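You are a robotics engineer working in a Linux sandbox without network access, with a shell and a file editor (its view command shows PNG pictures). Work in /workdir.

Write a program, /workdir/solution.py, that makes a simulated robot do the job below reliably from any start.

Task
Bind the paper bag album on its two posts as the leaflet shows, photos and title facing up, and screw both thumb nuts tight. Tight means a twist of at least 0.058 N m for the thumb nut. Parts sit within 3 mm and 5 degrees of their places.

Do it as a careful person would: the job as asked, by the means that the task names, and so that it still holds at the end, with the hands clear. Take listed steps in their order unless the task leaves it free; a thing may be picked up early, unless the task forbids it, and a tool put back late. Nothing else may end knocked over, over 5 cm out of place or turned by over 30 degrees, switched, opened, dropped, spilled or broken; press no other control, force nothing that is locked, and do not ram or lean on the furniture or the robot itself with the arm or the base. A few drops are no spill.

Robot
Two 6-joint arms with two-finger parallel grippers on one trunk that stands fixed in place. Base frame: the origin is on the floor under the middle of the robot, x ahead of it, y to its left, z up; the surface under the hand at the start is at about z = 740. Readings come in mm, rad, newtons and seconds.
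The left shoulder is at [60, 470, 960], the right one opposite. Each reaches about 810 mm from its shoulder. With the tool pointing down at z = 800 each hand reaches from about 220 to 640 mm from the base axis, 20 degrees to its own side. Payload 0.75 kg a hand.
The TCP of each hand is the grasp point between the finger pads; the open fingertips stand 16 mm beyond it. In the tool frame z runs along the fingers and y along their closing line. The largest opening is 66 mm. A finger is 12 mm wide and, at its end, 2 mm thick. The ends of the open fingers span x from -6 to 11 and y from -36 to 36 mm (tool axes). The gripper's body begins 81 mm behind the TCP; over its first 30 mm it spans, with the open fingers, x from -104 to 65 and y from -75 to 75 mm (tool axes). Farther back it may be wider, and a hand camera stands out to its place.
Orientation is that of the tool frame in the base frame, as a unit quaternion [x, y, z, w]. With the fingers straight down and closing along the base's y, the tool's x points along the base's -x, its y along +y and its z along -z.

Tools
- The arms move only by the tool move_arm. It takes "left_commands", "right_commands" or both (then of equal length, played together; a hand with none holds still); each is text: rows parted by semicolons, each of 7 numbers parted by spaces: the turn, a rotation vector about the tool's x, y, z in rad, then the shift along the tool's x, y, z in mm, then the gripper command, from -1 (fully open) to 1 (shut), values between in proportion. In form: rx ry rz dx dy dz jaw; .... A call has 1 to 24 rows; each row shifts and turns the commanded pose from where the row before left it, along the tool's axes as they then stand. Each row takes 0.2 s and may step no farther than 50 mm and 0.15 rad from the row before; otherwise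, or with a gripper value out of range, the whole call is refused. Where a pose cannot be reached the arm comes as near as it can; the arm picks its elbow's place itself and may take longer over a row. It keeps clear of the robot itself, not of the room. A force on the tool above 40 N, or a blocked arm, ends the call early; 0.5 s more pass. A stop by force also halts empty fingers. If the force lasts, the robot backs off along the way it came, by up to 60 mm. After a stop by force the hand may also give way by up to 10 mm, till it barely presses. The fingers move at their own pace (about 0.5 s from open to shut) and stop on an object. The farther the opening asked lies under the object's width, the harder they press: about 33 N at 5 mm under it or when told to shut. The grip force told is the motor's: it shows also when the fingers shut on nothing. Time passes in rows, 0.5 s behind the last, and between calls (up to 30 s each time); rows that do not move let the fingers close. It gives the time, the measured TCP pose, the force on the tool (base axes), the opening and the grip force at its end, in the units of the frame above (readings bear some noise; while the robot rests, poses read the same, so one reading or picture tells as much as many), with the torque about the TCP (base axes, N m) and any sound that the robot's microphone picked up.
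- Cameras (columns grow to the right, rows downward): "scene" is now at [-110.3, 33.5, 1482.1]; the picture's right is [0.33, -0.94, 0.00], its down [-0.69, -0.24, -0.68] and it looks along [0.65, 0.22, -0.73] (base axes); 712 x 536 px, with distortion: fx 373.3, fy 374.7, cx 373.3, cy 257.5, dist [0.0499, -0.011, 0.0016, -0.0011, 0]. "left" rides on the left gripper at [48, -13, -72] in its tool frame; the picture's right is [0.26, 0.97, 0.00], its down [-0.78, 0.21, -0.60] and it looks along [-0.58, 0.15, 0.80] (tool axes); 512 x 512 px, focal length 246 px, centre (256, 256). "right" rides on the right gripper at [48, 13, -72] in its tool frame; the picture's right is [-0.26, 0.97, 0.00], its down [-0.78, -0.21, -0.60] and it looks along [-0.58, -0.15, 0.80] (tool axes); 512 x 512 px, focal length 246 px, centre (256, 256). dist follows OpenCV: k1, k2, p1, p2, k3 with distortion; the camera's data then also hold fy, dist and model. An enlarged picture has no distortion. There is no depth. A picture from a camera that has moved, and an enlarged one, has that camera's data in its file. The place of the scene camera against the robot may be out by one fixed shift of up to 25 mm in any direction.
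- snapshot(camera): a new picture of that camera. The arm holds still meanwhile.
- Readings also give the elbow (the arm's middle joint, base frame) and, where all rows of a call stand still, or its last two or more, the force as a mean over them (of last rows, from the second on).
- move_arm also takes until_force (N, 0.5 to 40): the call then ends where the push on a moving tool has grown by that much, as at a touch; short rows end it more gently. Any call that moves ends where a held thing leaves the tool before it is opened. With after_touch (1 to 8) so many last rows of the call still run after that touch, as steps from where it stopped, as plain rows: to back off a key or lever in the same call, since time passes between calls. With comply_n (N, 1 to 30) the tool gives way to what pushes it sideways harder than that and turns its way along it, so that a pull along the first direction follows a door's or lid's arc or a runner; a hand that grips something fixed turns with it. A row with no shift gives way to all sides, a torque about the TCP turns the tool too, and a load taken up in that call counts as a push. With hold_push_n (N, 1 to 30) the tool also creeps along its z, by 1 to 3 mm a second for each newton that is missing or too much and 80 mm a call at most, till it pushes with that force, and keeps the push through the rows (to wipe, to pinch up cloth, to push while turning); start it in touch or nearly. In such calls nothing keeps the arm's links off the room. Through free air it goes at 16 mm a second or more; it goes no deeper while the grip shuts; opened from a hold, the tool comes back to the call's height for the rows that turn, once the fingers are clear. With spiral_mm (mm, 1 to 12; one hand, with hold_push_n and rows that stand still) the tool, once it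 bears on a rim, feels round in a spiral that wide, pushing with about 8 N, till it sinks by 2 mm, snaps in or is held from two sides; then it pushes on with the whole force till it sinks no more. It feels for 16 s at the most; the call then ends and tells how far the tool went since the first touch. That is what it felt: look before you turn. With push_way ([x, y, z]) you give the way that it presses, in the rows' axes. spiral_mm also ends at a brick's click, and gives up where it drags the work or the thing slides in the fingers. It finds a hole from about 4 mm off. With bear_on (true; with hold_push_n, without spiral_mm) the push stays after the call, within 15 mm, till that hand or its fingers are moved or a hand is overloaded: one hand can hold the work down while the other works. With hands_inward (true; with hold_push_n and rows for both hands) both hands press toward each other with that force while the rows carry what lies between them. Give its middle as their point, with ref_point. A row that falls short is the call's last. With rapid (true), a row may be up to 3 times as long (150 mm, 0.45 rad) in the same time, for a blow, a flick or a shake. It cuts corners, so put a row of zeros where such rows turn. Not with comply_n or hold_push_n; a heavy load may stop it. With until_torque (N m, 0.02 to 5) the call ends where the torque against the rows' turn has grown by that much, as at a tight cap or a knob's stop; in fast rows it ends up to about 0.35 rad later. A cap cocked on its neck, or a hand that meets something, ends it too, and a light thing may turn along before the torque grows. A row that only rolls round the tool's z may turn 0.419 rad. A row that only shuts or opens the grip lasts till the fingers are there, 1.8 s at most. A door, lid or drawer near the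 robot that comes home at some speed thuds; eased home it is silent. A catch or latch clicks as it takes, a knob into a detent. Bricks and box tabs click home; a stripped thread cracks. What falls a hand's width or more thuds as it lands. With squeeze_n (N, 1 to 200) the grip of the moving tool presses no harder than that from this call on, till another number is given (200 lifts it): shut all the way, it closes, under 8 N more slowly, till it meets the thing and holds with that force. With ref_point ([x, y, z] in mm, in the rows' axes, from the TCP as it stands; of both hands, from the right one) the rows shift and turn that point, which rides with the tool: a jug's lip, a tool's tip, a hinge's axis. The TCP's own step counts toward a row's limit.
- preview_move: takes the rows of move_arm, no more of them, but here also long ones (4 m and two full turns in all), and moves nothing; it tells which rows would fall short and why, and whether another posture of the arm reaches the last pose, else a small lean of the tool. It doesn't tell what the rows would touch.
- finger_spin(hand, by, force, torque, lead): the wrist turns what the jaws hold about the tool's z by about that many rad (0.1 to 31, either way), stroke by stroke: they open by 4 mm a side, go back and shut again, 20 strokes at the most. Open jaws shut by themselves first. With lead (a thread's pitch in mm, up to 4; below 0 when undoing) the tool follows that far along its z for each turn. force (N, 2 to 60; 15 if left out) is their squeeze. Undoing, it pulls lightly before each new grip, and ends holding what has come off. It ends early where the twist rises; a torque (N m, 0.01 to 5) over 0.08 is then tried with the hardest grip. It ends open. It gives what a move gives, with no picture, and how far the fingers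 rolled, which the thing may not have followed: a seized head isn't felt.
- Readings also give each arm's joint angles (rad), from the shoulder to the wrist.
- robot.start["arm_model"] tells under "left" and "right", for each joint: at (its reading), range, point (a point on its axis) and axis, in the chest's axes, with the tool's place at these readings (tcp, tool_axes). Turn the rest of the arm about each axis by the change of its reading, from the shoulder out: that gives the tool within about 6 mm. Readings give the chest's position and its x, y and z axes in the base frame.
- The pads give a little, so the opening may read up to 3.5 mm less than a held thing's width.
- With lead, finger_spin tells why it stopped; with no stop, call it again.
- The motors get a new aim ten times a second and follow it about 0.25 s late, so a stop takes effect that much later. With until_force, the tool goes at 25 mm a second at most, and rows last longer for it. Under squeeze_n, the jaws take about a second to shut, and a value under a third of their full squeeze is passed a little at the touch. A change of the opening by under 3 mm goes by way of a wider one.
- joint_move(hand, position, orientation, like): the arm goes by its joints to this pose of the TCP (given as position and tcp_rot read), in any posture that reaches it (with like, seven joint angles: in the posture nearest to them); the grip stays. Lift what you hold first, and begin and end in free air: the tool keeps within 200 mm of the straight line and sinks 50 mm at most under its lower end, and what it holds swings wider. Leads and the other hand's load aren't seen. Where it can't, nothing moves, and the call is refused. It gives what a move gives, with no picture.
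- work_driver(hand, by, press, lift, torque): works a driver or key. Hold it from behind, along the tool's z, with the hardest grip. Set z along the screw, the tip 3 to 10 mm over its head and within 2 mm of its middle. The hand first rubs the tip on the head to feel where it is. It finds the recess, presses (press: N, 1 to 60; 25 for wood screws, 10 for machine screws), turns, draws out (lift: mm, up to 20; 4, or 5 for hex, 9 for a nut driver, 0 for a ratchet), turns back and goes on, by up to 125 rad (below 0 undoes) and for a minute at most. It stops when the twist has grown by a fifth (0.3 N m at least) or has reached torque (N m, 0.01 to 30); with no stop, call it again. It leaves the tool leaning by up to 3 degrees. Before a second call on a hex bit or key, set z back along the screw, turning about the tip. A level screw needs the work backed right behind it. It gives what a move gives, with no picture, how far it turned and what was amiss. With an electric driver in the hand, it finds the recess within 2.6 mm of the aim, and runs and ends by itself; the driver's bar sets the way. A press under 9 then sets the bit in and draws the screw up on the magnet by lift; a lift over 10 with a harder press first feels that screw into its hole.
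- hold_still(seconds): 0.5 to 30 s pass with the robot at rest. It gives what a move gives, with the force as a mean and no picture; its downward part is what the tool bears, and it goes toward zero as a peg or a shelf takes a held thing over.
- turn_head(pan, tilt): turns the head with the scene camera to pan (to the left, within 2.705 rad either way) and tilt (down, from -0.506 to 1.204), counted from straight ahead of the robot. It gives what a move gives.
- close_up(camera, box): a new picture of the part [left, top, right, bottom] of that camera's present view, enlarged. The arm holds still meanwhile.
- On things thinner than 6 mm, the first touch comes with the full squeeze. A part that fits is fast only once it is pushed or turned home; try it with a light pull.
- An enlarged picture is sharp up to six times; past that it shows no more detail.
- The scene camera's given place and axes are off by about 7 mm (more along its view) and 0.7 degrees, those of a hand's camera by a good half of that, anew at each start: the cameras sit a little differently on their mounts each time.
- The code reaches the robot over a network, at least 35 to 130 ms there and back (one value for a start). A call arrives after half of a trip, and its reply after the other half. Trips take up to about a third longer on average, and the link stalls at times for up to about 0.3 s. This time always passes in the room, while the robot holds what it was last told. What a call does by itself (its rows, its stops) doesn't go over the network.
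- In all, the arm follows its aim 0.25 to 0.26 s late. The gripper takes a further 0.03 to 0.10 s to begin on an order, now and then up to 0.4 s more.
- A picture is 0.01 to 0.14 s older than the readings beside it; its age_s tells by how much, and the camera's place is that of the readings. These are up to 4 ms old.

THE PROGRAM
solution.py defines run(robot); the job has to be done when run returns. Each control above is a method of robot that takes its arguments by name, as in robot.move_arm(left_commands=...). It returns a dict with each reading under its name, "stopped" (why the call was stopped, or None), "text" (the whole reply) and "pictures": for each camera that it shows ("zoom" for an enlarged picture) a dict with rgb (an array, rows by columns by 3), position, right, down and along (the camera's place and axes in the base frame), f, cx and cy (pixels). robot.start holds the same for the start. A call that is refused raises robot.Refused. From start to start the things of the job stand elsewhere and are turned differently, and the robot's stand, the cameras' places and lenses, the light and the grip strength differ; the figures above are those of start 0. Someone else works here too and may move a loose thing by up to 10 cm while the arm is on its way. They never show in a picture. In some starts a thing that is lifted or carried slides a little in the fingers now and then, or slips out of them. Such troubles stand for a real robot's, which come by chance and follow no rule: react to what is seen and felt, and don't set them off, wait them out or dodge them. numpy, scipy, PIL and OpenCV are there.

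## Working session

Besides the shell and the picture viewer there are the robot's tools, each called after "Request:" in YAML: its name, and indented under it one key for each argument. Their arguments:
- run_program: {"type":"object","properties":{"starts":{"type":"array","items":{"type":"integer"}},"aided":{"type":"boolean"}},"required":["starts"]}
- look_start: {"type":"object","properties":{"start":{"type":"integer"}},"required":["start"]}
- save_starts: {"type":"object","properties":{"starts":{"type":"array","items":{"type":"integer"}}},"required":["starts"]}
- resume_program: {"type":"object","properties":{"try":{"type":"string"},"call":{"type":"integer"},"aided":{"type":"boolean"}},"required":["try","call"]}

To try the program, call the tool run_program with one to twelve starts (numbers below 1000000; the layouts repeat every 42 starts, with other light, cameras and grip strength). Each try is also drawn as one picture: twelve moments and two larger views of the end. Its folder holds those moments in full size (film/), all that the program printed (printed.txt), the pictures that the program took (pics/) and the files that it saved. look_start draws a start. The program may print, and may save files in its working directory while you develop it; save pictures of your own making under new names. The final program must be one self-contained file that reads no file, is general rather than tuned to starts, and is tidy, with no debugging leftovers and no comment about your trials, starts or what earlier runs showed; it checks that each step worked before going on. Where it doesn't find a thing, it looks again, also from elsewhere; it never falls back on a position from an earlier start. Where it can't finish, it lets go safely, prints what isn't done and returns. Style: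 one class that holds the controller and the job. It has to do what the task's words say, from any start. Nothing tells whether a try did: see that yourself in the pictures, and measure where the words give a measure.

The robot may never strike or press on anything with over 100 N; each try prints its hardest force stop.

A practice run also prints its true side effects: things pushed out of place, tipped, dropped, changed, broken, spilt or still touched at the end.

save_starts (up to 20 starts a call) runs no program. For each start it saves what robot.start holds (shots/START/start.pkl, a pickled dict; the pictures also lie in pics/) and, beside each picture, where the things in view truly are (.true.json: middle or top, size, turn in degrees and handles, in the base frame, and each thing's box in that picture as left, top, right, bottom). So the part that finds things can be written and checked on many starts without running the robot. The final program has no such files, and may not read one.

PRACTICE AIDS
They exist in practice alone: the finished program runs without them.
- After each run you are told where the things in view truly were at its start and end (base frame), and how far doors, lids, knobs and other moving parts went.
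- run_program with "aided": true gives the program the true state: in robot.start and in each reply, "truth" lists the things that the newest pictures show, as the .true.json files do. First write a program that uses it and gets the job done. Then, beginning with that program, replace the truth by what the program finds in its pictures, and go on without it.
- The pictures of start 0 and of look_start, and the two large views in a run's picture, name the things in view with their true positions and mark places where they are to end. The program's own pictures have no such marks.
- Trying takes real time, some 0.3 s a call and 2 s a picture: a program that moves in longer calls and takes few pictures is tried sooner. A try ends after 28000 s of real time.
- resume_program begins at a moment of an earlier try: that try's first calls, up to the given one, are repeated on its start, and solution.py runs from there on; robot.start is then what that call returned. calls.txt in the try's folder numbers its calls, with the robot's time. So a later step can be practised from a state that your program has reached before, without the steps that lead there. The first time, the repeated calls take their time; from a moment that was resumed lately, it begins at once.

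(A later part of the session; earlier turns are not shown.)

```bash
cd /workdir; cat src/00_head* src/05_init* src/10_arm* src/20_see*
```

```text
"""Binds a paper bag album on its two posts with a two-armed robot.

All places are in mm in the board's frame: x and y from the middle of the
cutting board, z as in the robot's base frame.
"""
from types import SimpleNamespace

import cv2
import numpy as np
from scipy.spatial.transform import Rotation

X, Y, Z = np.eye(3)
DOWN = np.diag([-1.0, 1.0, -1.0])

# The arms.
UPPER_ARM, FOREARM, HAND = np.array([59.55, 0.0, 300.0]), 300.0, 199.7
JOINT_LOW = np.array([-3.0, -1.7, 0.42, -2.98, 0.25, -2.98])
JOINT_HIGH = np.array([3.0, 1.2, 2.9, 2.98, 2.12, 2.98])
OPENING = 66.0

# What is estimated for each arm: joint offsets, sag under weight, the camera's seat,
# the board's place and turn, and small joint offsets that hold only nearby.
OFFSET, SAG, SEAT, SEAT_TURN = slice(0, 6), slice(6, 10), slice(10, 13), slice(13, 16)
ORIGIN, YAW, NEARBY = slice(16, 19), 19, slice(20, 26)
SPREAD = np.r_[0.016, 0.008, 0.01, 0.04, 0.025, 0.045, [0.002] * 4, [4.0] * 3, [0.006] * 3,
               15.0, 15.0, 1.0, 0.01, [0.0009] * 6]

# The board and the grid printed on it, whose lines stray a little from their pitch.
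TABLE, MAT, BOARD = 740.0, 758.0, np.array([165.0, 345.0])
PITCH, GRID = 25.4, np.array([0.0, 12.7])
STRAY = np.zeros((2, 41))
STRAY[0, 14:27] = [-.18, .03, .03, .08, -.13, .13, .15, .14, -.02, .19, -.18, -.18, -.36]
STRAY[1, 7:33] = [-.07, .12, -.33, -.22, -.02, .2, -.13, .02, .24, .46, -.14, .01, .21,
                  -.16, -.34, .06, -.31, -.09, -.21, .11, -.03, .17, -.07, .16, .01, .21]
#CONST

Trouble = RuntimeError


def turn(vector):
    """Rotation matrices from rotation vectors."""
    return Rotation.from_rotvec(np.array(vector, float)).as_matrix()


def turn_of(matrix):
    """Rotation vectors from rotation matrices."""
    return Rotation.from_matrix(np.array(matrix)).as_rotvec()


def about(axis, angle):
    """Rotation matrices about a unit axis, for an angle or an array of angles."""
    k = np.cross(np.eye(3), axis)
    angle = np.asarray(angle, float)[..., None, None]
    return np.eye(3) + np.sin(angle) * k + (1 - np.cos(angle)) * (k @ k)


def norm(vector):
    return np.linalg.norm(vector, axis=-1)


def unit(vector):
    return vector / norm(vector)[..., None]


def apply(matrix, vector):
    return np.einsum('...ij,...j->...i', matrix, vector)


def lattice(*axes):
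    """All combinations of the given values, one to a row."""
    return np.stack(np.meshgrid(*axes, indexing='ij'), -1).reshape(-1, len(axes)).astype(float)


def project(view, points):
    local = (np.asarray(points, float) - view.p) @ view.R
    return local[..., :2] / np.maximum(local[..., 2:], 1e-3) * view.f + view.c


def rays(view, pixels):
    flat = (np.asarray(pixels, float) - view.c) / view.f
    return np.concatenate([flat, np.ones_like(flat[..., :1])], -1) @ view.R.T


def at_height(view, pixels, z):
    """Where the rays through these pixels meet a level plane."""
    way = rays(view, pixels)
    return view.p + way * ((z - view.p[2]) / np.minimum(way[..., 2:], -1e-6))


def in_view(view, points, margin=0):
    pixels = project(view, points)
    size = np.array(view.rgb.shape[1::-1])
    ahead = (np.asarray(points) - view.p) @ view.R[:, 2] > 5
    return ahead & (pixels > margin).all(-1) & (pixels < size - 1 - margin).all(-1)


def flatten(view, image, corner, across, down, size, how=cv2.INTER_LINEAR):
    """The picture as it lies on a plane: pixel (i, j) shows corner + i * across + j * down."""
    lens = np.array([[view.f, 0, view.c[0]], [0, view.f, view.c[1]], [0, 0, 1]])
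    matrix = lens @ view.R.T @ np.stack([across, down, np.asarray(corner) - view.p], 1)
    return cv2.warpPerspective(image, matrix, tuple(int(n) for n in size), flags=how | cv2.WARP_INVERSE_MAP)


def changed(thing, **values):
    return SimpleNamespace(**{**vars(thing), **values})


def shrunk(view, factor):
    """The same view with a coarser picture."""
    rgb = cv2.resize(view.rgb, None, fx=1 / factor, fy=1 / factor, interpolation=cv2.INTER_AREA)
    return changed(view, rgb=rgb, f=view.f / factor, c=(view.c + 0.5) / factor - 0.5, edges=None)
#FUNC
# What is fixed on the board: the rack's slots, the nest's outline and the two rails.
SLOTS, RACK, NEST = (-118.0, -60.0, -2.0, 56.0, 117.0), -235.0, ((-26, 106), (-72, 72))
RAILS, RAIL_ENDS = (8.0, 102.0), (141, 330)
#FUNC
class Part:
    def __init__(self, robot):
        self.robot, self.now = robot, robot.start
        self.left, self.right = self.arms = self.new_arm('left'), self.new_arm('right')
        self.things, self.loose, self.top = {}, {}, 807.0
        self.head, self.numbers = None, iter(range(10 ** 6))
        self.posts = np.array([[5.0, 52.0, TIPS], [75.0, 52.0, TIPS]])

    def furnish(self, origin):
        """Enters what stands at a fixed place on and round the board."""
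        self.things.update(table=block((-900, 900), (-1200, 1200), TABLE), board=box([0, 0, MAT - 20], [*BOARD, 20]),
                           stand=block((-900, 178 - origin[0]), (-1200, 1200), 835), nest=block(*NEST, 811))
        for i, (x, top) in enumerate(((209, 770), (215, 810), (237, 860), (267, 930), (309, 1010))):
            self.things['leaflet%d' % i] = block((x, 600), (-420, 420), top)
        for i, (post, x) in enumerate(zip(self.posts, RAILS)):
            self.things['post%d' % i] = box(post - 25 * Z, [3, 3, 25])
            self.things['rail%d' % i] = block((x - 4, x + 4), RAIL_ENDS, 768)
        for i, x in enumerate(SLOTS):
            self.things['slot%d' % i] = block((x - 11, x + 11), (RACK - 63, RACK + 63), 777)
            self.things['sheet%d' % i] = block((x - 5, x + 5), (RACK - 57, RACK + 57), 886 if i == 4 else 880)
class Part:
    # ------------------------------------------------------------------ the arms

    def new_arm(self, name):
        start = self.robot.start
        arm = SimpleNamespace(
            name=name, side=-1.0 if name == 'left' else 1.0,
            shoulder=np.array(start['arm_model'][name]['point'][1]) + np.round(start['chest position']),
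            state=np.zeros(26), doubt=np.diag(SPREAD ** 2), aim=None,
            trim=np.zeros((2, 6)), jaw=-1.0, held=None, load=None, gripped=0.0, best_score=0.0)
        arm.state[SAG] = 0.003
        arm.fixed_at = self.joints(arm)
        _, _, tcp, axes = self.chain(arm, arm.fixed_at)
        view = self.view_of(start['pictures'][name])
        arm.camera = changed(view, p=(view.p - tcp) @ axes, R=axes.T @ view.R, mat_tint=np.zeros(2))
        return arm

    def call(self, control, **arguments):
        reply = getattr(self.robot, control)(**arguments)
        if 'left_position' in reply:
            self.now = reply
        return reply

    @staticmethod
    def chain(arm, q):
        """Elbow, wrist, TCP and tool axes of the ideal arm, in the base frame."""
        q = np.asarray(q)
        waist = about(Z, arm.side * q[..., 0])
        elbow = arm.shoulder + waist @ about(Y, q[..., 1]) @ UPPER_ARM
        fore = waist @ about(Y, q[..., 1] + q[..., 2])
        wrist = elbow + FOREARM * fore[..., 2]
        axes = fore @ about(Z, arm.side * q[..., 3]) @ about(Y, q[..., 4]) @ about(Z, arm.side * q[..., 5])
        return elbow, wrist, wrist + HAND * axes[..., 2], axes

    @staticmethod
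    def unchain(arm, tcp, axes):
        """Joint angles of the ideal arm for poses in the base frame; out of reach it is stretched."""
        wrist = tcp - HAND * axes[..., 2] - arm.shoulder
        upper, crook = norm(UPPER_ARM), np.arctan2(UPPER_ARM[0], UPPER_ARM[2])
        heading = np.arctan2(wrist[..., 1], wrist[..., 0])
        bend = np.arccos(np.clip((norm(wrist) ** 2 - upper ** 2 - FOREARM ** 2) / (2 * upper * FOREARM), -1, 1))
        lean = (np.arctan2(norm(wrist[..., :2]), wrist[..., 2])
                - np.arctan2(FOREARM * np.sin(bend), upper + FOREARM * np.cos(bend)))
        rest = about(Y, -lean - bend) @ about(Z, -heading) @ axes
        return np.stack([arm.side * heading, lean - crook, bend + crook,
                         arm.side * np.arctan2(rest[..., 1, 2], rest[..., 0, 2]),
                         np.arccos(np.clip(rest[..., 2, 2], -1, 1)),
                         arm.side * np.arctan2(rest[..., 2, 1], -rest[..., 2, 0])], -1)

    @staticmethod
    def weights(arm, q):
        """How hard gravity turns the shoulder, the elbow and the first two wrist joints; about 1 at most."""
        fore = q[..., 1] + q[..., 2]
        pitch = np.sin(fore) * np.cos(q[..., 4]) * np.cos(q[..., 3]) + np.cos(fore) * np.sin(q[..., 4])
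        hand = np.sin(fore) * np.cos(q[..., 4]) + np.cos(fore) * np.sin(q[..., 4]) * np.cos(q[..., 3])
        elbow = 0.8 * np.sin(fore) + 0.2 * hand
        return np.stack([0.6 * np.sin(q[..., 1] + 0.2) + 0.4 * elbow, elbow,
                         -np.sin(fore) * np.sin(q[..., 4]) * np.sin(q[..., 3]), pitch], -1)

    def joints(self, arm):
        """The joint readings, refined by the finer reading of the TCP's place."""
        q = np.array(self.now[arm.name + '_joint angles'])[[0, 1, 3, 4, 5, 6]]
        tcp = self.chain(arm, q + np.vstack([np.zeros(6), 1e-5 * np.eye(6)]))[2]
        slope = (tcp[1:] - tcp[0]).T / 1e-5
        miss = self.now[arm.name + '_position'] - tcp[0]
        return q + slope.T @ np.linalg.solve(slope @ slope.T + 300.0 ** 2 * np.eye(3), miss)

    def bending(self, arm, q, state):
        """What the true joint angles have beyond those that are read."""
        extra = state[..., OFFSET] + state[..., NEARBY] + 0 * q
        extra[..., 1:5] += state[..., SAG] * self.weights(arm, q)
        return extra

    def links(self, arm, q, state=None):
        """The true elbow, wrist, TCP and tool axes at these readings, in the board's frame."""
        state = arm.state if state is None else state
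        *points, axes = self.chain(arm, q + self.bending(arm, q, state))
        back = about(Z, -state[..., YAW])
        return [apply(back, point - state[..., ORIGIN]) for point in points] + [back @ axes]

    def pose(self, arm, q=None):
        return self.links(arm, self.joints(arm) if q is None else q)[2:]

    def solve(self, arm, tcp, axes):
        """The readings at which the tool truly has these poses."""
        forth = about(Z, arm.state[YAW])
        q = self.unchain(arm, apply(forth, np.asarray(tcp, float)) + arm.state[ORIGIN], forth @ axes)
        return q - self.bending(arm, q - arm.state[OFFSET], arm.state)

    def lag(self, arm, q, way):
        """How far each joint comes to rest from its command, by the way it last moved; 0 for one at ease."""
        weight = np.r_[0.0, self.weights(arm, q), 0.0]
        sag = np.array([0, 28, 9, 8, 5, 0]) * weight + [0, 6, 0, 0, 0, 0]
        band = np.array([3.1, 7, 7, 2, 4.3, 3.3]) + np.array([0, 18, 2, 2, 0, 0]) * abs(weight)
        return (sag - way * band) / 1000 + arm.trim.mean(0) + way * (arm.trim[0] - arm.trim[1]) / 2

    def take_up(self, arm):
        """Commands the pose where the arm stands, so that its command is known again."""
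        q = self.joints(arm)
        arm.aim = q - self.lag(arm, q, 0)
        _, _, tcp, axes = self.chain(arm, arm.aim)
        self.call('joint_move', hand=arm.name, position=tcp.tolist(),
                  orientation=Rotation.from_matrix(axes).as_quat().tolist(), like=np.insert(arm.aim, 2, 0).tolist())

    def send(self, arm, aims, jaws=None, **options):
        """Plays joint commands as rows of the tool; tells whether all of them were played."""
        jaws = [arm.jaw] * len(aims) if jaws is None else jaws
        rows, last = [], arm.aim
        for aim, jaw in zip(aims, jaws):
            _, _, ends, axes = self.chain(arm, np.array([last, aim]))
            count = int(max(norm(ends[1] - ends[0]) / 47, norm(turn_of(axes[0].T @ axes[1])) / 0.14)) + 1
            steps = np.linspace(last, aim, count + 1)
            _, _, tcp, axes = self.chain(arm, steps)
            for i in range(count):
                row = [*turn_of(axes[i].T @ axes[i + 1]), *((tcp[i + 1] - tcp[i]) @ axes[i]), jaw]
                rows.append((' '.join('%.6f' % value for value in row), steps[i + 1], jaw))
            last = aim
        for first in range(0, len(rows), 24):
            some = rows[first:first + 24]
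            reply = self.call('move_arm', **{arm.name + '_commands': ';'.join(row[0] for row in some)}, **options)
            _, arm.aim, arm.jaw = some[-1]
            short = reply['stopped'] or 'out of reach' in reply['text']
            if short:
                self.take_up(arm)
            if arm.held is not None and self.width(arm) < 0.4 * arm.gripped:
                arm.held = arm.load = None
                raise Trouble('a part slipped out of the %s hand' % arm.name)
            if short:
                return False
        return True

    def follow(self, arm, path, pace=1.0, jaw=None, learn=True, **options):
        """Moves along finely spaced joint readings, leading each joint by its lag."""
        path = np.vstack([self.joints(arm), path])
        _, _, tcp, axes = self.chain(arm, path)
        cost = np.max([norm(np.diff(tcp, axis=0)) / 35, abs(np.diff(path, axis=0)).max(1) / 0.14,
                       norm(turn_of(axes[:-1].transpose(0, 2, 1) @ axes[1:])) / 0.11], 0)
        cost = np.r_[0, np.cumsum(cost + 1e-9)] / pace
        count = int(cost[-1]) + 1
        shares = np.r_[0.4, np.ones(count - 1), 0.4] if count > 1 else np.ones(1)
        marks = np.cumsum(shares) / shares.sum() * cost[-1]
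        points = np.stack([np.interp(marks, cost, joint) for joint in path.T], 1)
        aims, last, way = [], path[0], np.zeros(6)
        for point in points:
            moves = abs(point - last) > 4e-4
            way, last = np.where(moves, np.sign(point - last), way), np.where(moves, point, last)
            aims.append(point - self.lag(arm, point, way))
        done = self.send(arm, aims, None if jaw is None else [jaw] * len(aims), **options)
        if done and learn:
            miss = np.clip(self.joints(arm) - points[-1], -0.015, 0.015) * abs(way)
            arm.trim[(way < 0).astype(int), np.arange(6)] += np.array([0.2, 0.3, 0.15, 0.1, 0.1, 0.1]) * miss
            arm.trim = np.clip(arm.trim, -0.02, 0.02)
        return done

    def line(self, arm, start, end, count=24):
        """Joint readings along the straight way between two poses."""
        share = np.linspace(0, 1, count + 1)[1:, None]
        axes = start[1] @ turn(share * turn_of(start[1].T @ end[1]))
        return self.solve(arm, start[0] + share * (np.asarray(end[0]) - start[0]), axes)

    def glide(self, arm, tcp, axes=None, **options):
        start = self.pose(arm)
        return self.follow(arm, self.line(arm, start, (tcp, start[1] if axes is None else axes)), **options)

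    def slopes(self, arm, point):
        """The joints, a point that rides with the tool, the tool's axes, and how both follow each joint."""
        q = self.joints(arm)
        places, frames = self.pose(arm, q + np.vstack([np.zeros(6), 1e-5 * np.eye(6)]))
        places = places + frames @ point
        return q, places[0], frames[0], np.hstack([places[1:] - places[0], turn_of(frames[1:] @ frames[0].T)]).T / 1e-5

    def settle(self, arm, goal, axes, point, within=0.7, above=(-1.0, 1.0), slant=(0.025, 0.025, 0.012), tries=6):
        """Brings a point that rides with the tool to where the shoulder alone would lower it onto a goal.

        It ends between the given heights above the goal; what is left of the error sideways is given back.
        """
        for attempt in range(tries + 1):
            q, place, now, slope = self.slopes(arm, point)
            fall, height = slope[:3, 1] / slope[2, 1], place[2] - goal[2]
            aside, skew = goal + height * fall - place, turn_of(axes @ now.T)
            square, level = (abs(skew) < slant).all(), above[0] < height < above[1]
            if norm(aside) < within and square and level or attempt == tries:
                return norm(aside)
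            if square:
                step = np.r_[np.linalg.solve(slope[:3, :3], aside), np.zeros(3)]
            else:
                step = np.linalg.solve(slope, np.r_[aside, skew])
            landing = height + slope[2] @ step - slope[2, 1] * step[1]
            step[1] = 0 if above[0] < landing < above[1] else (np.mean(above) - landing) / slope[2, 1]
            step[[0, 2]] *= norm(slope[:2, [0, 2]].T) * abs(step[[0, 2]]) > 0.55 * within
            self.follow(arm, [q + step])

    def sink(self, arm, point, depth, rows=3, **options):
        """Lowers the tool by the shoulder alone, which leaves the other joints where they stick."""
        q, _, _, slope = self.slopes(arm, point)
        step = -depth / slope[2, 1] * np.eye(6)[1]
        return self.send(arm, np.linspace(q, q + step, rows + 1)[1:] - self.lag(arm, q, np.sign(step)), **options)

    def set_jaws(self, arm, width, rows=3, **options):
        self.send(arm, [arm.aim] * rows, [1 - 2 * width / OPENING] * rows, **options)
        return self.now[arm.name + '_grip_width']
class Part:
    # ------------------------------------------------- finding a camera's place

    @staticmethod
    def view_of(picture, arm=None):
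        left, _, right = np.linalg.svd(np.array([picture['right'], picture['down'], picture['along']], float).T)
        return SimpleNamespace(p=np.array(picture['position'], float), R=left @ right, f=picture['f'],
                               c=np.array([picture['cx'], picture['cy']]) - 0.5, rgb=picture['rgb'], arm=arm,
                               edges=None)

    def camera_pose(self, arm, q=None, state=None):
        state = arm.state if state is None else state
        _, _, tcp, axes = self.links(arm, self.joints(arm) if q is None else q, state)
        return tcp + apply(axes, arm.camera.p + state[..., SEAT]), axes @ turn(state[..., SEAT_TURN]) @ arm.camera.R

    def eye(self, arm):
        """The hand's camera as it stands."""
        p, R = self.camera_pose(arm)
        return changed(arm.camera, p=p, R=R)

    def look(self, arm):
        """A picture of the hand's camera, with the arm's model corrected by the grid in it."""
        view = self.view_of(self.call('snapshot', camera=arm.name)['pictures'][arm.name], arm.name)
        view.p, view.R = self.camera_pose(arm)
        view.fixed = self.fix_arm(arm, view)
        view.p, view.R = self.camera_pose(arm)
        view.mat_tint = arm.camera.mat_tint
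        return view

    def zoom(self, arm, points, margin):
        """An enlarged picture of these points, with so many mm round them."""
        whole = self.eye(arm)
        p, R = whole.p, whole.R
        pixels = project(whole, points).reshape(-1, 2)
        half = np.ptp(pixels, axis=0).max() / 2 + margin * whole.f / ((np.asarray(points) - p) @ R[:, 2]).min()
        half = np.clip(half, 43, 255)
        middle = np.clip((pixels.min(0) + pixels.max(0)) / 2, half, 512 - half)
        box = np.round(np.r_[middle - half, middle + half]).astype(int).tolist()
        view = self.view_of(self.call('close_up', camera=arm.name, box=box)['pictures']['zoom'], arm.name)
        return changed(view, p=p, R=R, mat_tint=arm.camera.mat_tint)

    def update(self, arm, slope, miss, weight):
        """One step of the Kalman filter over the arm's model."""
        gain = arm.doubt @ slope.T @ np.linalg.solve(np.eye(len(miss)) + weight @ slope @ arm.doubt @ slope.T, weight)
        arm.state = arm.state + gain @ miss
        arm.doubt = arm.doubt - gain @ slope @ arm.doubt
        arm.doubt = (arm.doubt + arm.doubt.T) / 2

    def fix_arm(self, arm, view):
        """Corrects the arm's model by where the grid shows its camera to be."""
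        q = self.joints(arm)
        keep = np.ones(26)
        keep[NEARBY] = np.exp(-norm(q - arm.fixed_at) / 0.6 - 0.02)
        arm.state, arm.fixed_at = arm.state * keep, q
        arm.doubt = arm.doubt * np.outer(keep, keep) + np.diag((1 - keep ** 2) * SPREAD ** 2)
        found = None
        for _ in range(3):
            nudges = np.vstack([np.zeros(26), np.diag(SPREAD) * 1e-3])
            places, frames = self.camera_pose(arm, q, arm.state + nudges)
            slope = np.hstack([places[1:] - places[0], turn_of(frames[1:] @ frames[0].T)]).T / (SPREAD * 1e-3)
            doubt = slope @ arm.doubt @ slope.T
            if found is None:
                spread = np.sqrt(np.diag(doubt))
                found = self.locate(changed(view, p=places[0], R=frames[0]), min(3 * spread[3:].max() + 0.005, 0.14),
                                    min(3 * spread[2] + 1, 25))
                if found is None:
                    return False
                if spread[:2].max() > 3.5 and not self.count_squares(found):
                    return False
                floor = np.diag([0.15 ** 2] * 3 + [0.0006 ** 2] * 3)
                noise = np.linalg.inv(found.weight + 1e-6 * np.eye(6)) * 2 + floor
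                state, before = arm.state, arm.doubt
            miss = np.r_[found.p - places[0], turn_of(found.R @ frames[0].T)] + slope @ (arm.state - state)
            self.surprise = miss @ np.linalg.solve(slope @ before @ slope.T + noise, miss)
            arm.state, arm.doubt = state, before
            if self.surprise > 60:
                return False
            self.update(arm, slope, miss, np.linalg.inv(noise))
        if found.score > arm.best_score:
            arm.camera.mat_tint, arm.best_score = found.mat_tint, found.score
        return True

    def slide_camera(self, view, shifts):
        """Of these level shifts of a camera, the one by which the board, the nest and the rails fit its
        picture best, and whether it does so clearly."""
        edges = [rectangle(*np.outer(BOARD, [-1, 1]), MAT, 12), rectangle(*NEST, 803, 6),
                 rectangle((-18, 98), (-64, 64), 807, 6)]
        edges = np.vstack(edges + [rectangle((x - 4, x + 4), RAIL_ENDS, 768, 12) for x in RAILS])
        fits = np.concatenate([self.support(view, edges[:, 0] - some[:, None], edges[:, 1]).mean(1)
                               for some in np.array_split(shifts, len(shifts) // 500 + 1)])
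        best = fits.argmax()
        second = fits[norm(shifts - shifts[best]) > 20].max()
        return shifts[best], fits[best] - second > 0.15 * (fits[best] - np.median(fits))

    def count_squares(self, view):
        """Shifts a located camera by whole squares of the grid to its true place; tells whether that is clear."""
        shift, clear = self.slide_camera(shrunk(view, 2), lattice(range(-3, 4), range(-3, 4), [0]) * PITCH)
        view.p = view.p + shift
        return clear

    @staticmethod
    def mat_layers(view):
        """The picture's log brightness, and where it shows the bare mat."""
        soft = cv2.GaussianBlur(view.rgb.astype(np.float32), (0, 0), 2.0)
        logs = np.log(soft + 8)
        tint = logs[..., [0, 2]] - logs[..., 1:2]
        spots = lattice(np.arange(-160, 161, 5), np.arange(-170, 341, 5), [MAT])
        spots = spots[in_view(view, spots) & (abs(spots[:, :2] - [40, 0]) > [75, 80]).any(1)]
        u, v = np.round(project(view, spots)).astype(int).T
        likely = (soft[v, u, 1] > 45) & (tint[v, u, 0] < 0.3) & (tint[v, u, 1] > -0.55)
        if likely.sum() < 12:
            return None
        tints = tint[v[likely], u[likely]]
        tints = tints[::max(1, len(tints) // 400)]
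        alike = (abs(tints[:, None] - tints) < [0.02, 0.035]).all(-1)
        view.mat_tint = tints[alike[alike.sum(1).argmax()]].mean(0)
        grey = np.log(view.rgb.astype(np.float32).mean(-1) + 12)
        smooth, square = cv2.GaussianBlur(grey, (0, 0), 1.2), np.ones((7, 7), np.uint8)
        mat = (abs(tint - view.mat_tint) < [0.065, 0.1]).all(-1) & (soft[..., 1] > 30)
        mat &= cv2.dilate(smooth, square) - cv2.erode(smooth, square) < 0.25
        mat[:2] = mat[-2:] = mat[:, :2] = mat[:, -2:] = False
        return grey, cv2.erode(mat.astype(np.uint8), square[:3, :3])

    @staticmethod
    def grid_marks(view, layers, slack, band):
        """Pixels on the grid's lines, with the axis that each line fixes and its clearness."""
        step = 0.5
        spots = lattice(*[np.arange(-half - slack, half + slack + 1, 5) for half in BOARD], [MAT])
        spots = spots[in_view(view, spots) & (norm(spots - view.p) < 3.5 * (view.p[2] - MAT))]
        if len(spots) < 20:
            return None
        corner, size = spots.min(0), np.ptp(spots, axis=0)[:2] / step + 1
        grain = np.median((spots - view.p) @ view.R[:, 2]) / view.f
        grey = layers[0] if grain > 0.4 else cv2.GaussianBlur(layers[0], (0, 0), 0.2 / grain)
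        grey = flatten(view, grey, corner, step * X, step * Y, size)
        mat = flatten(view, layers[1], corner, step * X, step * Y, size, cv2.INTER_NEAREST)
        mat = cv2.erode(mat, np.ones((5, 5), np.uint8)).astype(np.float32)
        taps = np.arange(-7, 8) / 1.8
        ridge = (1 - taps ** 2) * np.exp(-taps ** 2 / 2)
        ridge -= ridge.mean()
        ridge /= abs(ridge).sum() / 2
        marks, rows = [], int(band / step)
        for axis, (image, mask) in enumerate([(grey, mat), (grey.T, mat.T)]):
            bands = len(image) // rows
            if bands < 1:
                return None
            lines = cv2.filter2D(image, -1, ridge[None].astype(np.float32)) * mask
            lines, mask = [layer[:bands * rows].reshape(bands, rows, -1) for layer in (lines, mask)]
            cover = np.maximum(mask.sum(1), 1)
            profile, middle = lines.sum(1) / cover, (mask * np.arange(rows)[:, None]).sum(1) / cover
            good = cv2.erode((cover > 0.6 * rows).astype(np.uint8), np.ones((1, 3), np.uint8)) > 0
            if good.sum() < 50:
                return None
            noise = 1.48 * np.median(abs(profile[good])) + 5e-4
            peak = good & (profile >= cv2.dilate(profile, np.ones((1, 21), np.uint8))) & (profile > 1.8 * noise)
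            peak[:, [0, -1]] = False
            i, j = np.nonzero(peak)
            left, top, right = profile[i, j - 1], profile[i, j], profile[i, j + 1]
            points = np.zeros((len(i), 3))
            points[:, axis] = j + 0.5 * (left - right) / np.minimum(left + right - 2 * top, -1e-9)
            points[:, 1 - axis] = i * rows + middle[i, j]
            marks.append(np.c_[project(view, corner + points * step), np.full(len(i), axis),
                               np.minimum(top / noise / 6, 1)])
        marks = np.vstack(marks)
        return (marks[:, :2], marks[:, 2].astype(int), marks[:, 3]) if len(marks) >= 15 else None

    @staticmethod
    def fit_grid(view, marks, scales, prior, spread):
        """Moves the camera till the marks lie on the grid's lines."""
        pixels, axis, clear = marks
        each, view = np.arange(len(axis)), changed(view)
        hold = np.diag(np.repeat(spread, 3) ** -2.0)
        for scale in scales:
            points = at_height(view, pixels, MAT)
            way = points - view.p
            line = np.round((points[each, axis] - GRID[axis]) / PITCH)
            miss = points[each, axis] - GRID[axis] - line * PITCH - STRAY[axis, np.clip(line + 20, 0, 40).astype(int)]
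            shift = np.eye(3)[axis]
            shift[:, 2] = -way[each, axis] / way[:, 2]
            slope = np.hstack([shift, np.cross(way, shift)])
            noise = np.hypot(0.12, 0.2 * norm(shift) * (way @ view.R[:, 2]) / view.f / clear)
            weighted = slope.T / (1 + (miss / np.maximum(scale, 2.5 * noise)) ** 2) ** 2 / noise ** 2
            view.weight = weighted @ slope
            drift = np.r_[view.p - prior.p, turn_of(view.R @ prior.R.T)]
            step = -np.linalg.solve(view.weight + hold, weighted @ miss + hold @ drift)
            view.p, view.R = view.p + step[:3], turn(step[3:]) @ view.R
        view.score = clear @ np.exp(-(miss / 0.7) ** 2)
        view.share = view.score / clear.sum()
        return view

    def locate(self, view, angle, height):
        """The camera's pose as the grid shows it, but for whole squares; None if the grid isn't seen."""
        layers = self.mat_layers(view)
        marks = layers and self.grid_marks(view, layers, 30 if angle > 0.03 else 5, 12)
        if marks is None:
            return None
        pixels, axis, clear = marks
        some = np.sort(np.argsort(-clear, kind='stable')[:len(clear) * 3 // 4])[::max(1, len(clear) // 260)]
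        turns = lattice(*[np.linspace(-angle, angle, 2 * int(angle / 0.023) + 3)] * 3)
        turns = turn(turns[norm(turns) <= 1.3 * angle])
        ways = np.einsum('rij,nj->rni', turns, rays(view, pixels[some]))
        spans = -ways[:, np.arange(len(some)), axis[some]] / np.minimum(ways[..., 2], -1e-3)
        above = view.p[2] - MAT
        heights = above + np.linspace(-height, height, 2 * int(height / above / 0.015) + 3)
        phase = (2 * np.pi / PITCH * heights).astype(np.float32)[:, None, None] * spans.astype(np.float32)
        votes = (np.eye(2)[axis[some]] * clear[some, None]).astype(np.float32)
        waves = np.cos(phase) @ votes + 1j * (np.sin(phase) @ votes)
        fits = []
        for rank in np.argsort(-abs(waves).sum(-1).ravel())[:4]:
            i, j = np.unravel_index(rank, waves.shape[:2])
            shift = (GRID - np.angle(waves[i, j]) * PITCH / 2 / np.pi - view.p[:2] + PITCH / 2) % PITCH - PITCH / 2
            guess = changed(view, p=np.r_[view.p[:2] + shift, MAT + heights[i]], R=turns[j] @ view.R)
            fits.append(self.fit_grid(guess, marks, (3, 2, 2, 1.5, 1, 0.7), guess, (10, 0.1)))
        best = max(fits, key=lambda fit: fit.score)
        best.p[:2] -= np.round((best.p - view.p)[:2] / PITCH) * PITCH
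        marks = self.grid_marks(best, layers, -2, 16)
        if marks is None:
            return None
        best = self.fit_grid(best, marks, (1, 0.7, 0.5, 0.4, 0.4), best, (10, 0.1))
        best.mat = layers[1]
        return best if best.score > 10 and best.share > 0.55 else None
```

```bash
cd /workdir; cat src/30_plan* src/40_match*
```

```text
# A finger's outline: its z, its two ends along x, and its inner and outer face beyond the pad.
FINGER = np.array([[16, 0, 7, 0, 2], [8, -3, 9, 0, 6], [0, -6, 11, 0, 10], [-10, -10, 12, 1, 15],
                   [-22, -15, 14, 2, 21], [-34, -20, 16, 3, 26], [-46, -26, 23, 4, 29],
                   [-57, -31, 28, 5, 29], [-76, -24, 18, 6, 29]], float)
# The rest of the hand as boxes in the tool's frame: rail, camera, motor, bracket and wrist.
BODY = np.array([[-22, 17, -75, 75, -108, -78], [39, 65, -23, 23, -97, -73], [-40, 12, -23, 23, -136, -88],
                 [-116, -40, -22, 22, -142, -97], [-24, 24, -26, 26, -200, -136]], float)
PARKED = np.array([-0.05, -0.15, 1.6, 0.0, 1.5, 0.0])
#FUNC
def box(middle, half, yaw=0.0):
    return np.r_[middle, half, yaw]


def block(x, y, top):
    """An upright box that stands on the floor."""
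    return box([np.mean(x), np.mean(y), top / 2], [np.ptp(x) / 2, np.ptp(y) / 2, top / 2])


def distances(points, boxes):
    """The distance from each point to the nearest box, right up to 80 mm; negative inside."""
    points = np.asarray(points, np.float32)
    least = np.full(points.shape[:-1], 1e3, np.float32)
    boxes, flat = np.array(boxes, np.float32).reshape(-1, 7), points.reshape(-1, 3)
    span = np.where(boxes[:, 6:] == 0, boxes[:, 3:6], norm(boxes[:, 3:6])[:, None]) + 80
    near = ((boxes[:, :3] + span > flat.min(0, initial=1e4)) & (boxes[:, :3] - span < flat.max(0, initial=-1e4))).all(1)
    for x, y, z, half_x, half_y, half_z, yaw in boxes[near]:
        dx, dy, cos, sin = points[..., 0] - x, points[..., 1] - y, np.cos(yaw), np.sin(yaw)
        a, b = abs(cos * dx + sin * dy) - half_x, abs(cos * dy - sin * dx) - half_y
        c = abs(points[..., 2] - z) - half_z
        outside = np.sqrt(np.maximum(a, 0) ** 2 + np.maximum(b, 0) ** 2 + np.maximum(c, 0) ** 2)
        least = np.minimum(least, outside + np.minimum(np.maximum(np.maximum(a, b), c), 0))
    return least


def frame(along, closing):
    """Tool axes from the way the fingers point and the line on which they close."""
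    along = unit(np.asarray(along, float))
    across = unit(np.cross(closing, along))
    return np.stack([across, np.cross(along, across), along + 0 * across], -1)
class Part:
    # ------------------------------------------------------------ free ways

    @staticmethod
    def finger_points(opening):
        side = [[x, opening / 2 + y, z] for z, *ends in FINGER for x in ends[:2] for y in ends[2:]]
        return np.array([side, np.array(side) * [1, -1, 1]])

    def hand_points(self, arm, opening):
        """Points on the hand and its load in the tool's frame, each with the room it needs."""
        fingers = self.finger_points(opening).reshape(-1, 3)
        body = [lattice(*[np.linspace(low, high, int((high - low) / 32) + 2) for low, high in part.reshape(3, 2)])
                for part in BODY]
        load = np.zeros((0, 3)) if arm.load is None else arm.load
        points = np.vstack([fingers, *body, load])
        room = np.clip(-0.05 * points[:, 2], 0, 6)
        room[len(points) - len(load):] = 0
        return points, room

    def obstacles(self, without=()):
        boxes = {**self.things, **{name: bounds(thing) for name, thing in self.loose.items()}}
        return [value for name, value in boxes.items() if name not in without]

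    def other(self, arm):
        return self.right if arm is self.left else self.left

    def arm_spheres(self, arm, q):
        """Middles and radii of spheres round an arm's links."""
        elbow, wrist, tcp, axes = self.links(arm, q)
        shoulder = (arm.shoulder - arm.state[ORIGIN]) @ about(Z, arm.state[YAW])
        middles = [shoulder + share * (elbow - shoulder) for share in (0.5, 0.75, 1)]
        middles += [elbow + share * (wrist - elbow) for share in np.linspace(0.15, 1, 7)]
        return np.stack(middles, -2), np.array([55] * 3 + [45] * 7)

    def clearance(self, arm, q, opening=None, without=(), mate_at=None):
        """The room that the arm has to spare at each of these postures; very low beyond its joints' ends."""
        q = np.atleast_2d(q)
        spare = np.full(len(q), -1e3)
        valid = ((q > JOINT_LOW) & (q < JOINT_HIGH)).all(1)
        if not valid.any():
            return spare
        points, room = self.hand_points(arm, (1 - arm.jaw) * OPENING / 2 if opening is None else opening)
        tcp, axes = self.pose(arm, q[valid])
        middles, radii = self.arm_spheres(arm, q[valid])
        points = np.concatenate([tcp[:, None] + points @ axes.transpose(0, 2, 1), middles], 1)
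        room = np.r_[room, radii]
        free = distances(points, self.obstacles(without)) - room
        mate = self.other(arm)
        mate_at = self.joints(mate) if mate_at is None else mate_at
        middles, radii = self.arm_spheres(mate, mate_at)
        to_mate = distances(points, np.c_[middles, np.outer(radii, [0.8] * 3), 0 * radii])
        tcp, axes = self.pose(mate, mate_at)
        if mate.held is not None:
            load = box([0, -50, 0], [50, 58, 0]) if mate.held.kind == 'sheet' else box([0, 0, 0], [55, 0, 0])
            to_mate = np.minimum(to_mate, distances(((points - tcp) @ axes - mate.held.middle) @ mate.held.axes, load))
        parts = np.vstack([BODY, [-30, 28, -62, 62, -80, -30], [-18, 16, -55, 55, -30, 16]]).reshape(-1, 3, 2)
        parts = np.c_[parts.mean(2), np.ptp(parts, axis=2) / 2, np.zeros(len(parts))]
        to_mate = np.minimum(to_mate, distances((points - tcp) @ axes, parts)) - room - 20
        spare[valid] = np.minimum(free, to_mate).min(1)
        return spare

    @staticmethod
    def between(*postures):
        return np.vstack([np.linspace(a, b, int(abs(b - a).max() / 0.03) + 2)[1:]
                          for a, b in zip(postures, postures[1:])])

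    def route(self, arm, goal):
        """Joint readings along a free way to this posture, or None."""
        ends = np.clip([self.joints(arm), goal], JOINT_LOW + 0.002, JOINT_HIGH - 0.002)
        spare, places = self.clearance(arm, ends), self.pose(arm, ends)[0]
        slack = np.minimum(spare - 1, 0.6 * spare)

        def advance(a, b):
            """The postures from a toward b, as far as they are free."""
            path = self.between(a, b)
            needed = np.minimum(slack + 0.12 * norm(self.pose(arm, path)[0][:, None] - places), 15).min(1)
            free = np.cumprod(self.clearance(arm, path) > needed)
            return path[:free.sum()], free.all()

        chance, scale = np.random.default_rng(0), np.array([1, 1, 1, 0.4, 0.4, 0.3])
        trees, order = [[[ends[0]]], [[ends[1]]]], None
        for attempt in range(1000):
            side = attempt % 2
            tcp, axes = self.pose(arm, trees[side][chance.integers(len(trees[side]))][-1])
            if attempt == 0:
                target = ends[0]
            elif attempt % 8 in (3, 4):
                target = trees[side][-1][-1] - 0.4 * chance.random() * np.eye(6)[1]
            elif attempt % 4 < 2 or attempt < 8:
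                target = self.solve(arm, tcp + 70 * Z * chance.random() - 60 * axes[:, 2] * chance.random()
                                    + chance.normal(0, min(attempt, 30), 3), axes)
            else:
                target = ends[0] + chance.random() * (ends[1] - ends[0]) + chance.normal(-0.3 * np.eye(6)[1], 0.2 / scale)
            reached = []
            for tree in (trees[side], trees[1 - side]):
                branch = min(tree, key=lambda way: norm((way[-1] - target) * scale))
                path, whole = advance(branch[-1], target)
                if len(path) < 3 and not whole:
                    break
                target = target if whole else path[-2]
                tree.append(branch + [target])
                reached.append(whole)
            if reached[1:] == [True]:
                order = trees[0][-1] + trees[1][-1][-2::-1]
                break
        if order is None:
            return None
        short = [0]
        while short[-1] < len(order) - 1:
            short.append(next((i for i in range(len(order) - 1, short[-1] + 1, -1)
                               if advance(order[short[-1]], order[i])[1]), short[-1] + 1))
        return self.between(*[order[i] for i in short])

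    def travel(self, arm, goal, pace=1.0):
        """Goes to a posture by a free way."""
        path = self.route(arm, goal)
        if path is None:
            raise Trouble('no free way for the %s arm' % arm.name)
        if not self.follow(arm, path, pace):
            raise Trouble('the %s arm was stopped on its way' % arm.name)

    def park(self, arm):
        if abs(self.joints(arm) - PARKED).max() > 0.08:
            self.travel(arm, PARKED)

    def unhidden(self, arm, pixels, opening):
        """Which pixels of a hand's picture are neither off its edge nor on its fingers."""
        mask = np.zeros((512, 512), np.uint8)
        camera = changed(arm.camera, p=arm.camera.p + arm.state[SEAT])
        for finger in self.finger_points(opening):
            cv2.fillConvexPoly(mask, cv2.convexHull(np.round(project(camera, finger[:-4])).astype(np.int32)), 1)
        mask[[0, -1]] = mask[:, [0, -1]] = 1
        room = cv2.distanceTransform(1 - mask, cv2.DIST_L2, 3)
        u, v = np.moveaxis(np.clip(pixels, 0, 511).astype(int), -1, 0)
        return room[v, u]

    def viewpoint(self, arm, points, distance, toward=Z, leeway=0.6, without=()):
        """A posture from which the hand's camera sees these points, from about the given side."""
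        points = np.asarray(points, float)
        middle, chance, count = points.mean(0), np.random.default_rng(1), 6000
        side = unit(toward + chance.normal(0, leeway / 2, (count, 3)) * chance.random((count, 1)))
        span = distance * chance.uniform(0.95, 1.4, count)
        sight = unit(rays(arm.camera, chance.uniform([150, 60], [362, 360], (count, 2))))
        axes = frame(-side, chance.normal(size=(count, 3))) @ frame(sight, Y).transpose(0, 2, 1)
        eye = middle + side * span[:, None]
        q = self.solve(arm, eye - axes @ (arm.camera.p + arm.state[SEAT]), axes)
        local = (points - eye[:, None]) @ axes @ arm.camera.R
        room = self.unhidden(arm, local[..., :2] / np.maximum(local[..., 2:], 1) * arm.camera.f + arm.camera.c,
                             (1 - arm.jaw) * OPENING / 2).min(1)
        cost = (4 * norm(side - toward) / leeway + 3 * span / distance - np.minimum(room, 40) / 20
                + 0.4 * norm((q - self.joints(arm)) * [1, 1, 1, 0.5, 0.5, 0.5]))
        good = np.nonzero((room > 12) & ((q > JOINT_LOW + 0.1) & (q < JOINT_HIGH - 0.1)).all(1))[0]
        good = good[np.argsort(cost[good])][:300]
        lines = points[:, None] + np.linspace(0.08, 1, 30)[:, None] * (eye[good, None, None] - points[:, None])
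        open_view = distances(lines, self.obstacles(without)) > 0
        good = good[open_view.all((1, 2)) & (self.clearance(arm, q[good]) > 15)]
        return q[good[0]] if len(good) else None

    def calibrate(self, arm):
        """Looks at the mat from a few sides, to learn how the arm truly stands."""
        spot = np.array([-70, 150, MAT] if arm is self.left else [-60, -115, MAT])
        seated = False
        for side, distance in (([0, 0, 1], 260), ([-0.5, 0, 1], 180), ([0, -0.5 * arm.side, 1], 180)):
            posture = self.viewpoint(arm, [spot], distance, unit(np.array(side, float)), 0.7)
            if posture is not None:
                self.travel(arm, posture)
                seated = seated or self.fix_fingers(arm)
                self.look(arm)
HOLE, SPAN, POST, TIPS = 3.13, 70.0, 2.5, 850.0
# A nut's radius at some heights over its middle.
NUT_SHAPE = ((-6.5, 8.8), (4.0, 8.8), (5.3, 6.0), (6.2, 3.0), (6.5, 0.1))
#FUNC
def ring(middle, radius, axes=np.eye(3), count=24):
    """Points and tangents round a circle."""
    angle = np.arange(count) * 2 * np.pi / count
    out = np.stack([np.cos(angle), np.sin(angle), 0 * angle], 1) @ axes.T
    return np.stack([middle + radius * out, np.cross(axes[:, 2], out)], 1)


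def stroke(start, end, count):
    """Points and tangents along a straight edge."""
    return np.stack([np.linspace(start, end, count), [unit(np.subtract(end, start))] * count], 1)


def rectangle(x, y, z, spacing):
    """Points and tangents round a level rectangle."""
    ends = np.array([[x[i], y[j], z] for i, j in ((0, 0), (1, 0), (1, 1), (0, 1), (0, 0))], float)
    return np.vstack([stroke(a, b, int(norm(b - a) / spacing) + 3)[1:-1] for a, b in zip(ends, ends[1:])])


def holes(thing):
    """The middles of the two holes in the upper face of a sheet or a strip."""
    return thing.middle[..., None, :] + np.array([[-SPAN / 2, 0, 2], [SPAN / 2, 0, 2]]) @ np.swapaxes(thing.axes, -1, -2)
class Part:
    # ------------------------------------------------------ matching outlines

    @staticmethod
    def edges(view, blur=1.2):
        """For each pixel, how clearly an edge runs through it and which way it faces."""
        if view.edges is None:
            logs = np.log(cv2.GaussianBlur(view.rgb.astype(np.float32), (0, 0), blur) + 25)
            dx, dy = cv2.Sobel(logs, -1, 1, 0) / 8, cv2.Sobel(logs, -1, 0, 1) / 8
            xx, xy, yy = (dx * dx).sum(-1), (dx * dy).sum(-1), (dy * dy).sum(-1)
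            size = np.sqrt(xx + yy) + 1e-6
            clear = size / (size + 3 * np.median(size) + 0.01) * size / cv2.dilate(size, np.ones((3, 3), np.uint8))
            view.edges = np.dstack([xx - yy, 2 * xy]) * (clear / size ** 2)[..., None]
        return view.edges

    def match(self, view, outline, reach):
        """How well an outline fits the picture when shifted by up to so many pixels each way."""
        edges = np.pad(self.edges(view), ((2 * reach + 1,) * 2,) * 2 + ((0, 0),))
        pixels = project(view, outline[:, 0])
        along = project(view, outline[:, 0] + 0.1 * outline[:, 1]) - pixels
        facing = 2 * np.arctan2(along[:, 0], -along[:, 1])
        score, size = np.zeros((2 * reach + 1,) * 2, np.float32), np.array(view.rgb.shape[1::-1])
        for (u, v), angle in zip(np.round(np.clip(pixels, -reach - 1, size + reach)).astype(int) + reach + 1, facing):
            patch = edges[v:v + 2 * reach + 1, u:u + 2 * reach + 1]
            score += np.maximum(patch[..., 0] * np.cos(angle) + patch[..., 1] * np.sin(angle), 0)
        return cv2.GaussianBlur(score / len(outline), (0, 0), 0.8)

    def sightings(self, view, outline, middle, reach, count=6):
        """The pixels where an outline's middle may be, within so many mm, and how well each fits."""
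        reach = int(reach * view.f / ((middle - view.p) @ view.R[:, 2])) + 2
        score = self.match(view, outline, reach)
        peak = score >= cv2.dilate(score, np.ones((5, 5), np.uint8))
        peak[[0, -1]] = peak[:, [0, -1]] = False
        v, u = np.nonzero(peak)
        best = np.argsort(-score[v, u])[:count]
        v, u = v[best], u[best]
        top = score[v, u]
        fine = [0.5 * (low - high) / np.minimum(low + high - 2 * top, -1e-6)
                for low, high in ((score[v, u - 1], score[v, u + 1]), (score[v - 1, u], score[v + 1, u]))]
        return project(view, middle) + np.c_[u + fine[0], v + fine[1]] - reach, top

    @staticmethod
    def post_outline(view, tip, length):
        toward = unit((view.p - tip) * [1, 1, 0] + 1e-6)
        side = POST * np.cross(Z, toward)
        rim = ring(tip - Z, POST, count=20)
        slope = norm((view.p - tip)[:2]) / (view.p - tip)[2]
        count = int(np.clip(slope * min(length, 14) * 2, 1, 14))
        parts = [ring(tip, 1.45, count=10), rim[((rim[:, 0] - tip) @ toward < 0.3) | (slope < 0.25)]]
        return np.vstack(parts + [stroke(tip + out - 1.5 * Z, tip + out - min(length, 14) * Z, count)
                                  for out in (side, -side)])

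    def see_posts(self, view, reach=3.0):
        """The tips of both posts as this picture shows them, and how well they fit."""
        found = []
        for tip in self.posts:
            pixels, fit = self.sightings(view, self.post_outline(view, tip, TIPS - self.top), tip, reach)
            found.append((at_height(view, pixels, TIPS), fit))
        (first, fit_first), (second, fit_second) = found
        apart = second - first[:, None]
        fit = (fit_first[:, None] + fit_second) / 2 * np.exp(-((norm(apart) - SPAN) / 1.2) ** 2 - (apart[..., 1] / 4) ** 2)
        i, j = np.unravel_index(fit.argmax(), fit.shape)
        return np.array([first[i], second[j]]), fit[i, j]

    def see_holes(self, view, thing, pivot, spread, reach):
        """The pose of a sheet or strip by its two holes, and how well they fit.

        The spread tells how far it may be shifted along its own axes and turned about them at the pivot.
        """
        def moved(change):
            axes = thing.axes @ turn(change[..., 3:])
            middle = pivot + change[..., :3] @ thing.axes.T + axes @ ((thing.middle - pivot) @ thing.axes)
            return changed(thing, middle=middle, axes=axes)

        def slopes(change):
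            pixels = project(view, holes(moved(change + np.vstack([np.zeros(6), np.diag(spread) * 1e-3])))).reshape(7, 4)
            return pixels[0], (pixels[1:] - pixels[0]).T / 1e-3

        (first, fit_first), (second, fit_second) = [self.sightings(view, ring(hole, HOLE, thing.axes), hole, reach, 12)
                                                    for hole in holes(thing)]
        i, j = lattice(range(len(first)), range(len(second))).astype(int).T
        if not len(i):
            return thing, 0.0
        seen, change = np.c_[first[i], second[j]], np.zeros(6)
        noise = (0.2 * view.f / norm(thing.middle - view.p)) ** 2 * np.eye(4)
        pixels, slope = slopes(change)
        odd = (np.linalg.solve(slope @ slope.T + 4 * noise, (seen - pixels).T).T * (seen - pixels)).sum(1)
        fit = np.sqrt(fit_first[i] * fit_second[j]) * np.exp(-odd / 60)
        for _ in range(3):
            miss = seen[fit.argmax()] - pixels + slope @ (change / spread)
            change = spread * (slope.T @ np.linalg.solve(slope @ slope.T + noise, miss))
            pixels, slope = slopes(change)
        return moved(change), fit.max()

    @staticmethod
    def outline_of(view, thing):
        """The edges that a strip or a nut shows to a camera."""
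        if thing.kind == 'strip':
            a, b, c, d = thing.middle + (STRIP * [[-1, -1, 1], [1, -1, 1], [1, 1, 1], [-1, 1, 1]]) @ thing.axes.T
            return np.vstack([stroke(a, b, 22)[1:-1], stroke(b, c, 7)[1:-1], stroke(c, d, 22)[1:-1], stroke(d, a, 7)[1:-1]]
                             + [ring(hole, HOLE, thing.axes, 12) for hole in holes(thing)])
        skin = np.vstack([ring(thing.middle + z * thing.axes[:, 2], r, thing.axes, 40)[:, 0] for z, r in NUT_SHAPE])
        hull = skin[cv2.convexHull(project(view, skin).astype(np.float32), returnPoints=False)[:, 0]]
        hull = np.vstack([hull, hull[:1]])
        length = np.r_[0, np.cumsum(norm(np.diff(project(view, hull), axis=0)))]
        marks = np.linspace(0, length[-1], 48, endpoint=False)
        points = np.stack([np.interp(marks, length, column) for column in hull.T], 1)
        along = np.diff(hull, axis=0)[np.searchsorted(length, marks, 'right') - 1]
        return np.stack([points, unit(along)], 1)

    def visible(self, view, points, without=()):
        """Which points the camera has a free view of."""
        lines = points[:, None] + np.arange(4, 160, 4)[:, None] * unit(view.p - points)[:, None]
        free = in_view(view, points, 3) & (distances(lines, self.obstacles(without)) > 0).all(1)
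        if view.arm is not None:
            arm = self.left if view.arm == 'left' else self.right
            free &= self.unhidden(arm, project(self.eye(arm), points), self.width(arm)) > 2
        return free

    def support(self, view, points, tangents):
        """How clearly edges run through these points in these directions."""
        pixels = project(view, points)
        along = project(view, points + 0.1 * tangents) - pixels
        facing = 2 * np.arctan2(along[..., 0], -along[..., 1])
        edges = cv2.remap(self.edges(view), pixels.reshape(-1, pixels.shape[-2], 2).astype(np.float32), None,
                          cv2.INTER_LINEAR).reshape(pixels.shape)
        return np.maximum(edges[..., 0] * np.cos(facing) + edges[..., 1] * np.sin(facing), 0)

    def see_loose(self, view, thing, reach, swing, without=()):
        """Shifts and turns a lying strip or nut till it fits the picture; gives the fit and the share in view."""
        grain = norm(thing.middle - view.p) / view.f
        for step in (max(reach / 14, grain), grain / 3):
            outline = self.outline_of(view, thing)
            seen = self.visible(view, outline[:, 0], without)
            if seen.sum() < 10:
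                return thing, 0.0, 0.0
            shifts = np.linspace(-reach, reach, 2 * int(reach / step) + 3)
            swings = np.linspace(-swing, swing, 2 * int(swing * 40 / step) + 1) * (swing * 40 >= step)
            moves = lattice(shifts, shifts, swings)
            turned = about(Z, moves[:, 2]).transpose(0, 2, 1)
            points = (outline[seen, 0] - thing.middle) @ turned + (thing.middle + moves * [1, 1, 0])[:, None]
            fit = self.support(view, points, outline[seen, 1] @ turned).mean(1)
            best = (fit * (1 - 0.03 * norm(moves[:, :2]) / reach)).argmax()
            thing = changed(thing, middle=thing.middle + moves[best] * [1, 1, 0], axes=turned[best].T @ thing.axes)
            reach, swing = 1.5 * step, min(swing, 1.5 * step / 40)
        return thing, fit[best], seen.mean()

    def fix_fingers(self, arm):
        """Corrects the camera's seat by where it sees the open fingertips."""
        tcp, axes = self.pose(arm)
        corners = np.array([[10.3, 10.75, 0], [6.8, 3.75, 16], [6.8, 0, 16], [-1.2, 0, 16], [-5.2, 0.25, 0]])
        corners = (corners + OPENING / 2 * Y) * np.array([[[1, -1, 1]], [[1, 1, 1]]])
        tips = corners[:, 2:4].mean(1)
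        view = self.zoom(arm, tcp + tips @ axes.T, 16)
        view = changed(view, p=(view.p - tcp) @ axes, R=axes.T @ view.R)
        found = [self.sightings(view, np.vstack([stroke(a, b, 14), stroke(c, d, 10), stroke(d, e, 14)]), tip, 13, 1)
                 for (a, b, c, d, e), tip in zip(corners, tips)]
        if min(fit[0] for _, fit in found) < 0.4:
            return False
        seen, state, doubt = np.ravel([pixels for pixels, _ in found]), arm.state, arm.doubt
        for _ in range(3):
            pixels = np.array([project(changed(view, p=arm.camera.p + near[SEAT], R=turn(near[SEAT_TURN]) @ arm.camera.R),
                                       tips).ravel() for near in arm.state + np.vstack([np.zeros(26), 1e-5 * np.eye(26)])])
            slope = (pixels[1:] - pixels[0]).T / 1e-5
            miss = seen - pixels[0] + slope @ (arm.state - state)
            arm.state, arm.doubt = state, doubt
            if miss @ np.linalg.solve(slope @ doubt @ slope.T + 2 * np.eye(4), miss) > 25:
                return False
            self.update(arm, slope, miss, np.eye(4) / 0.5)
        return True
```

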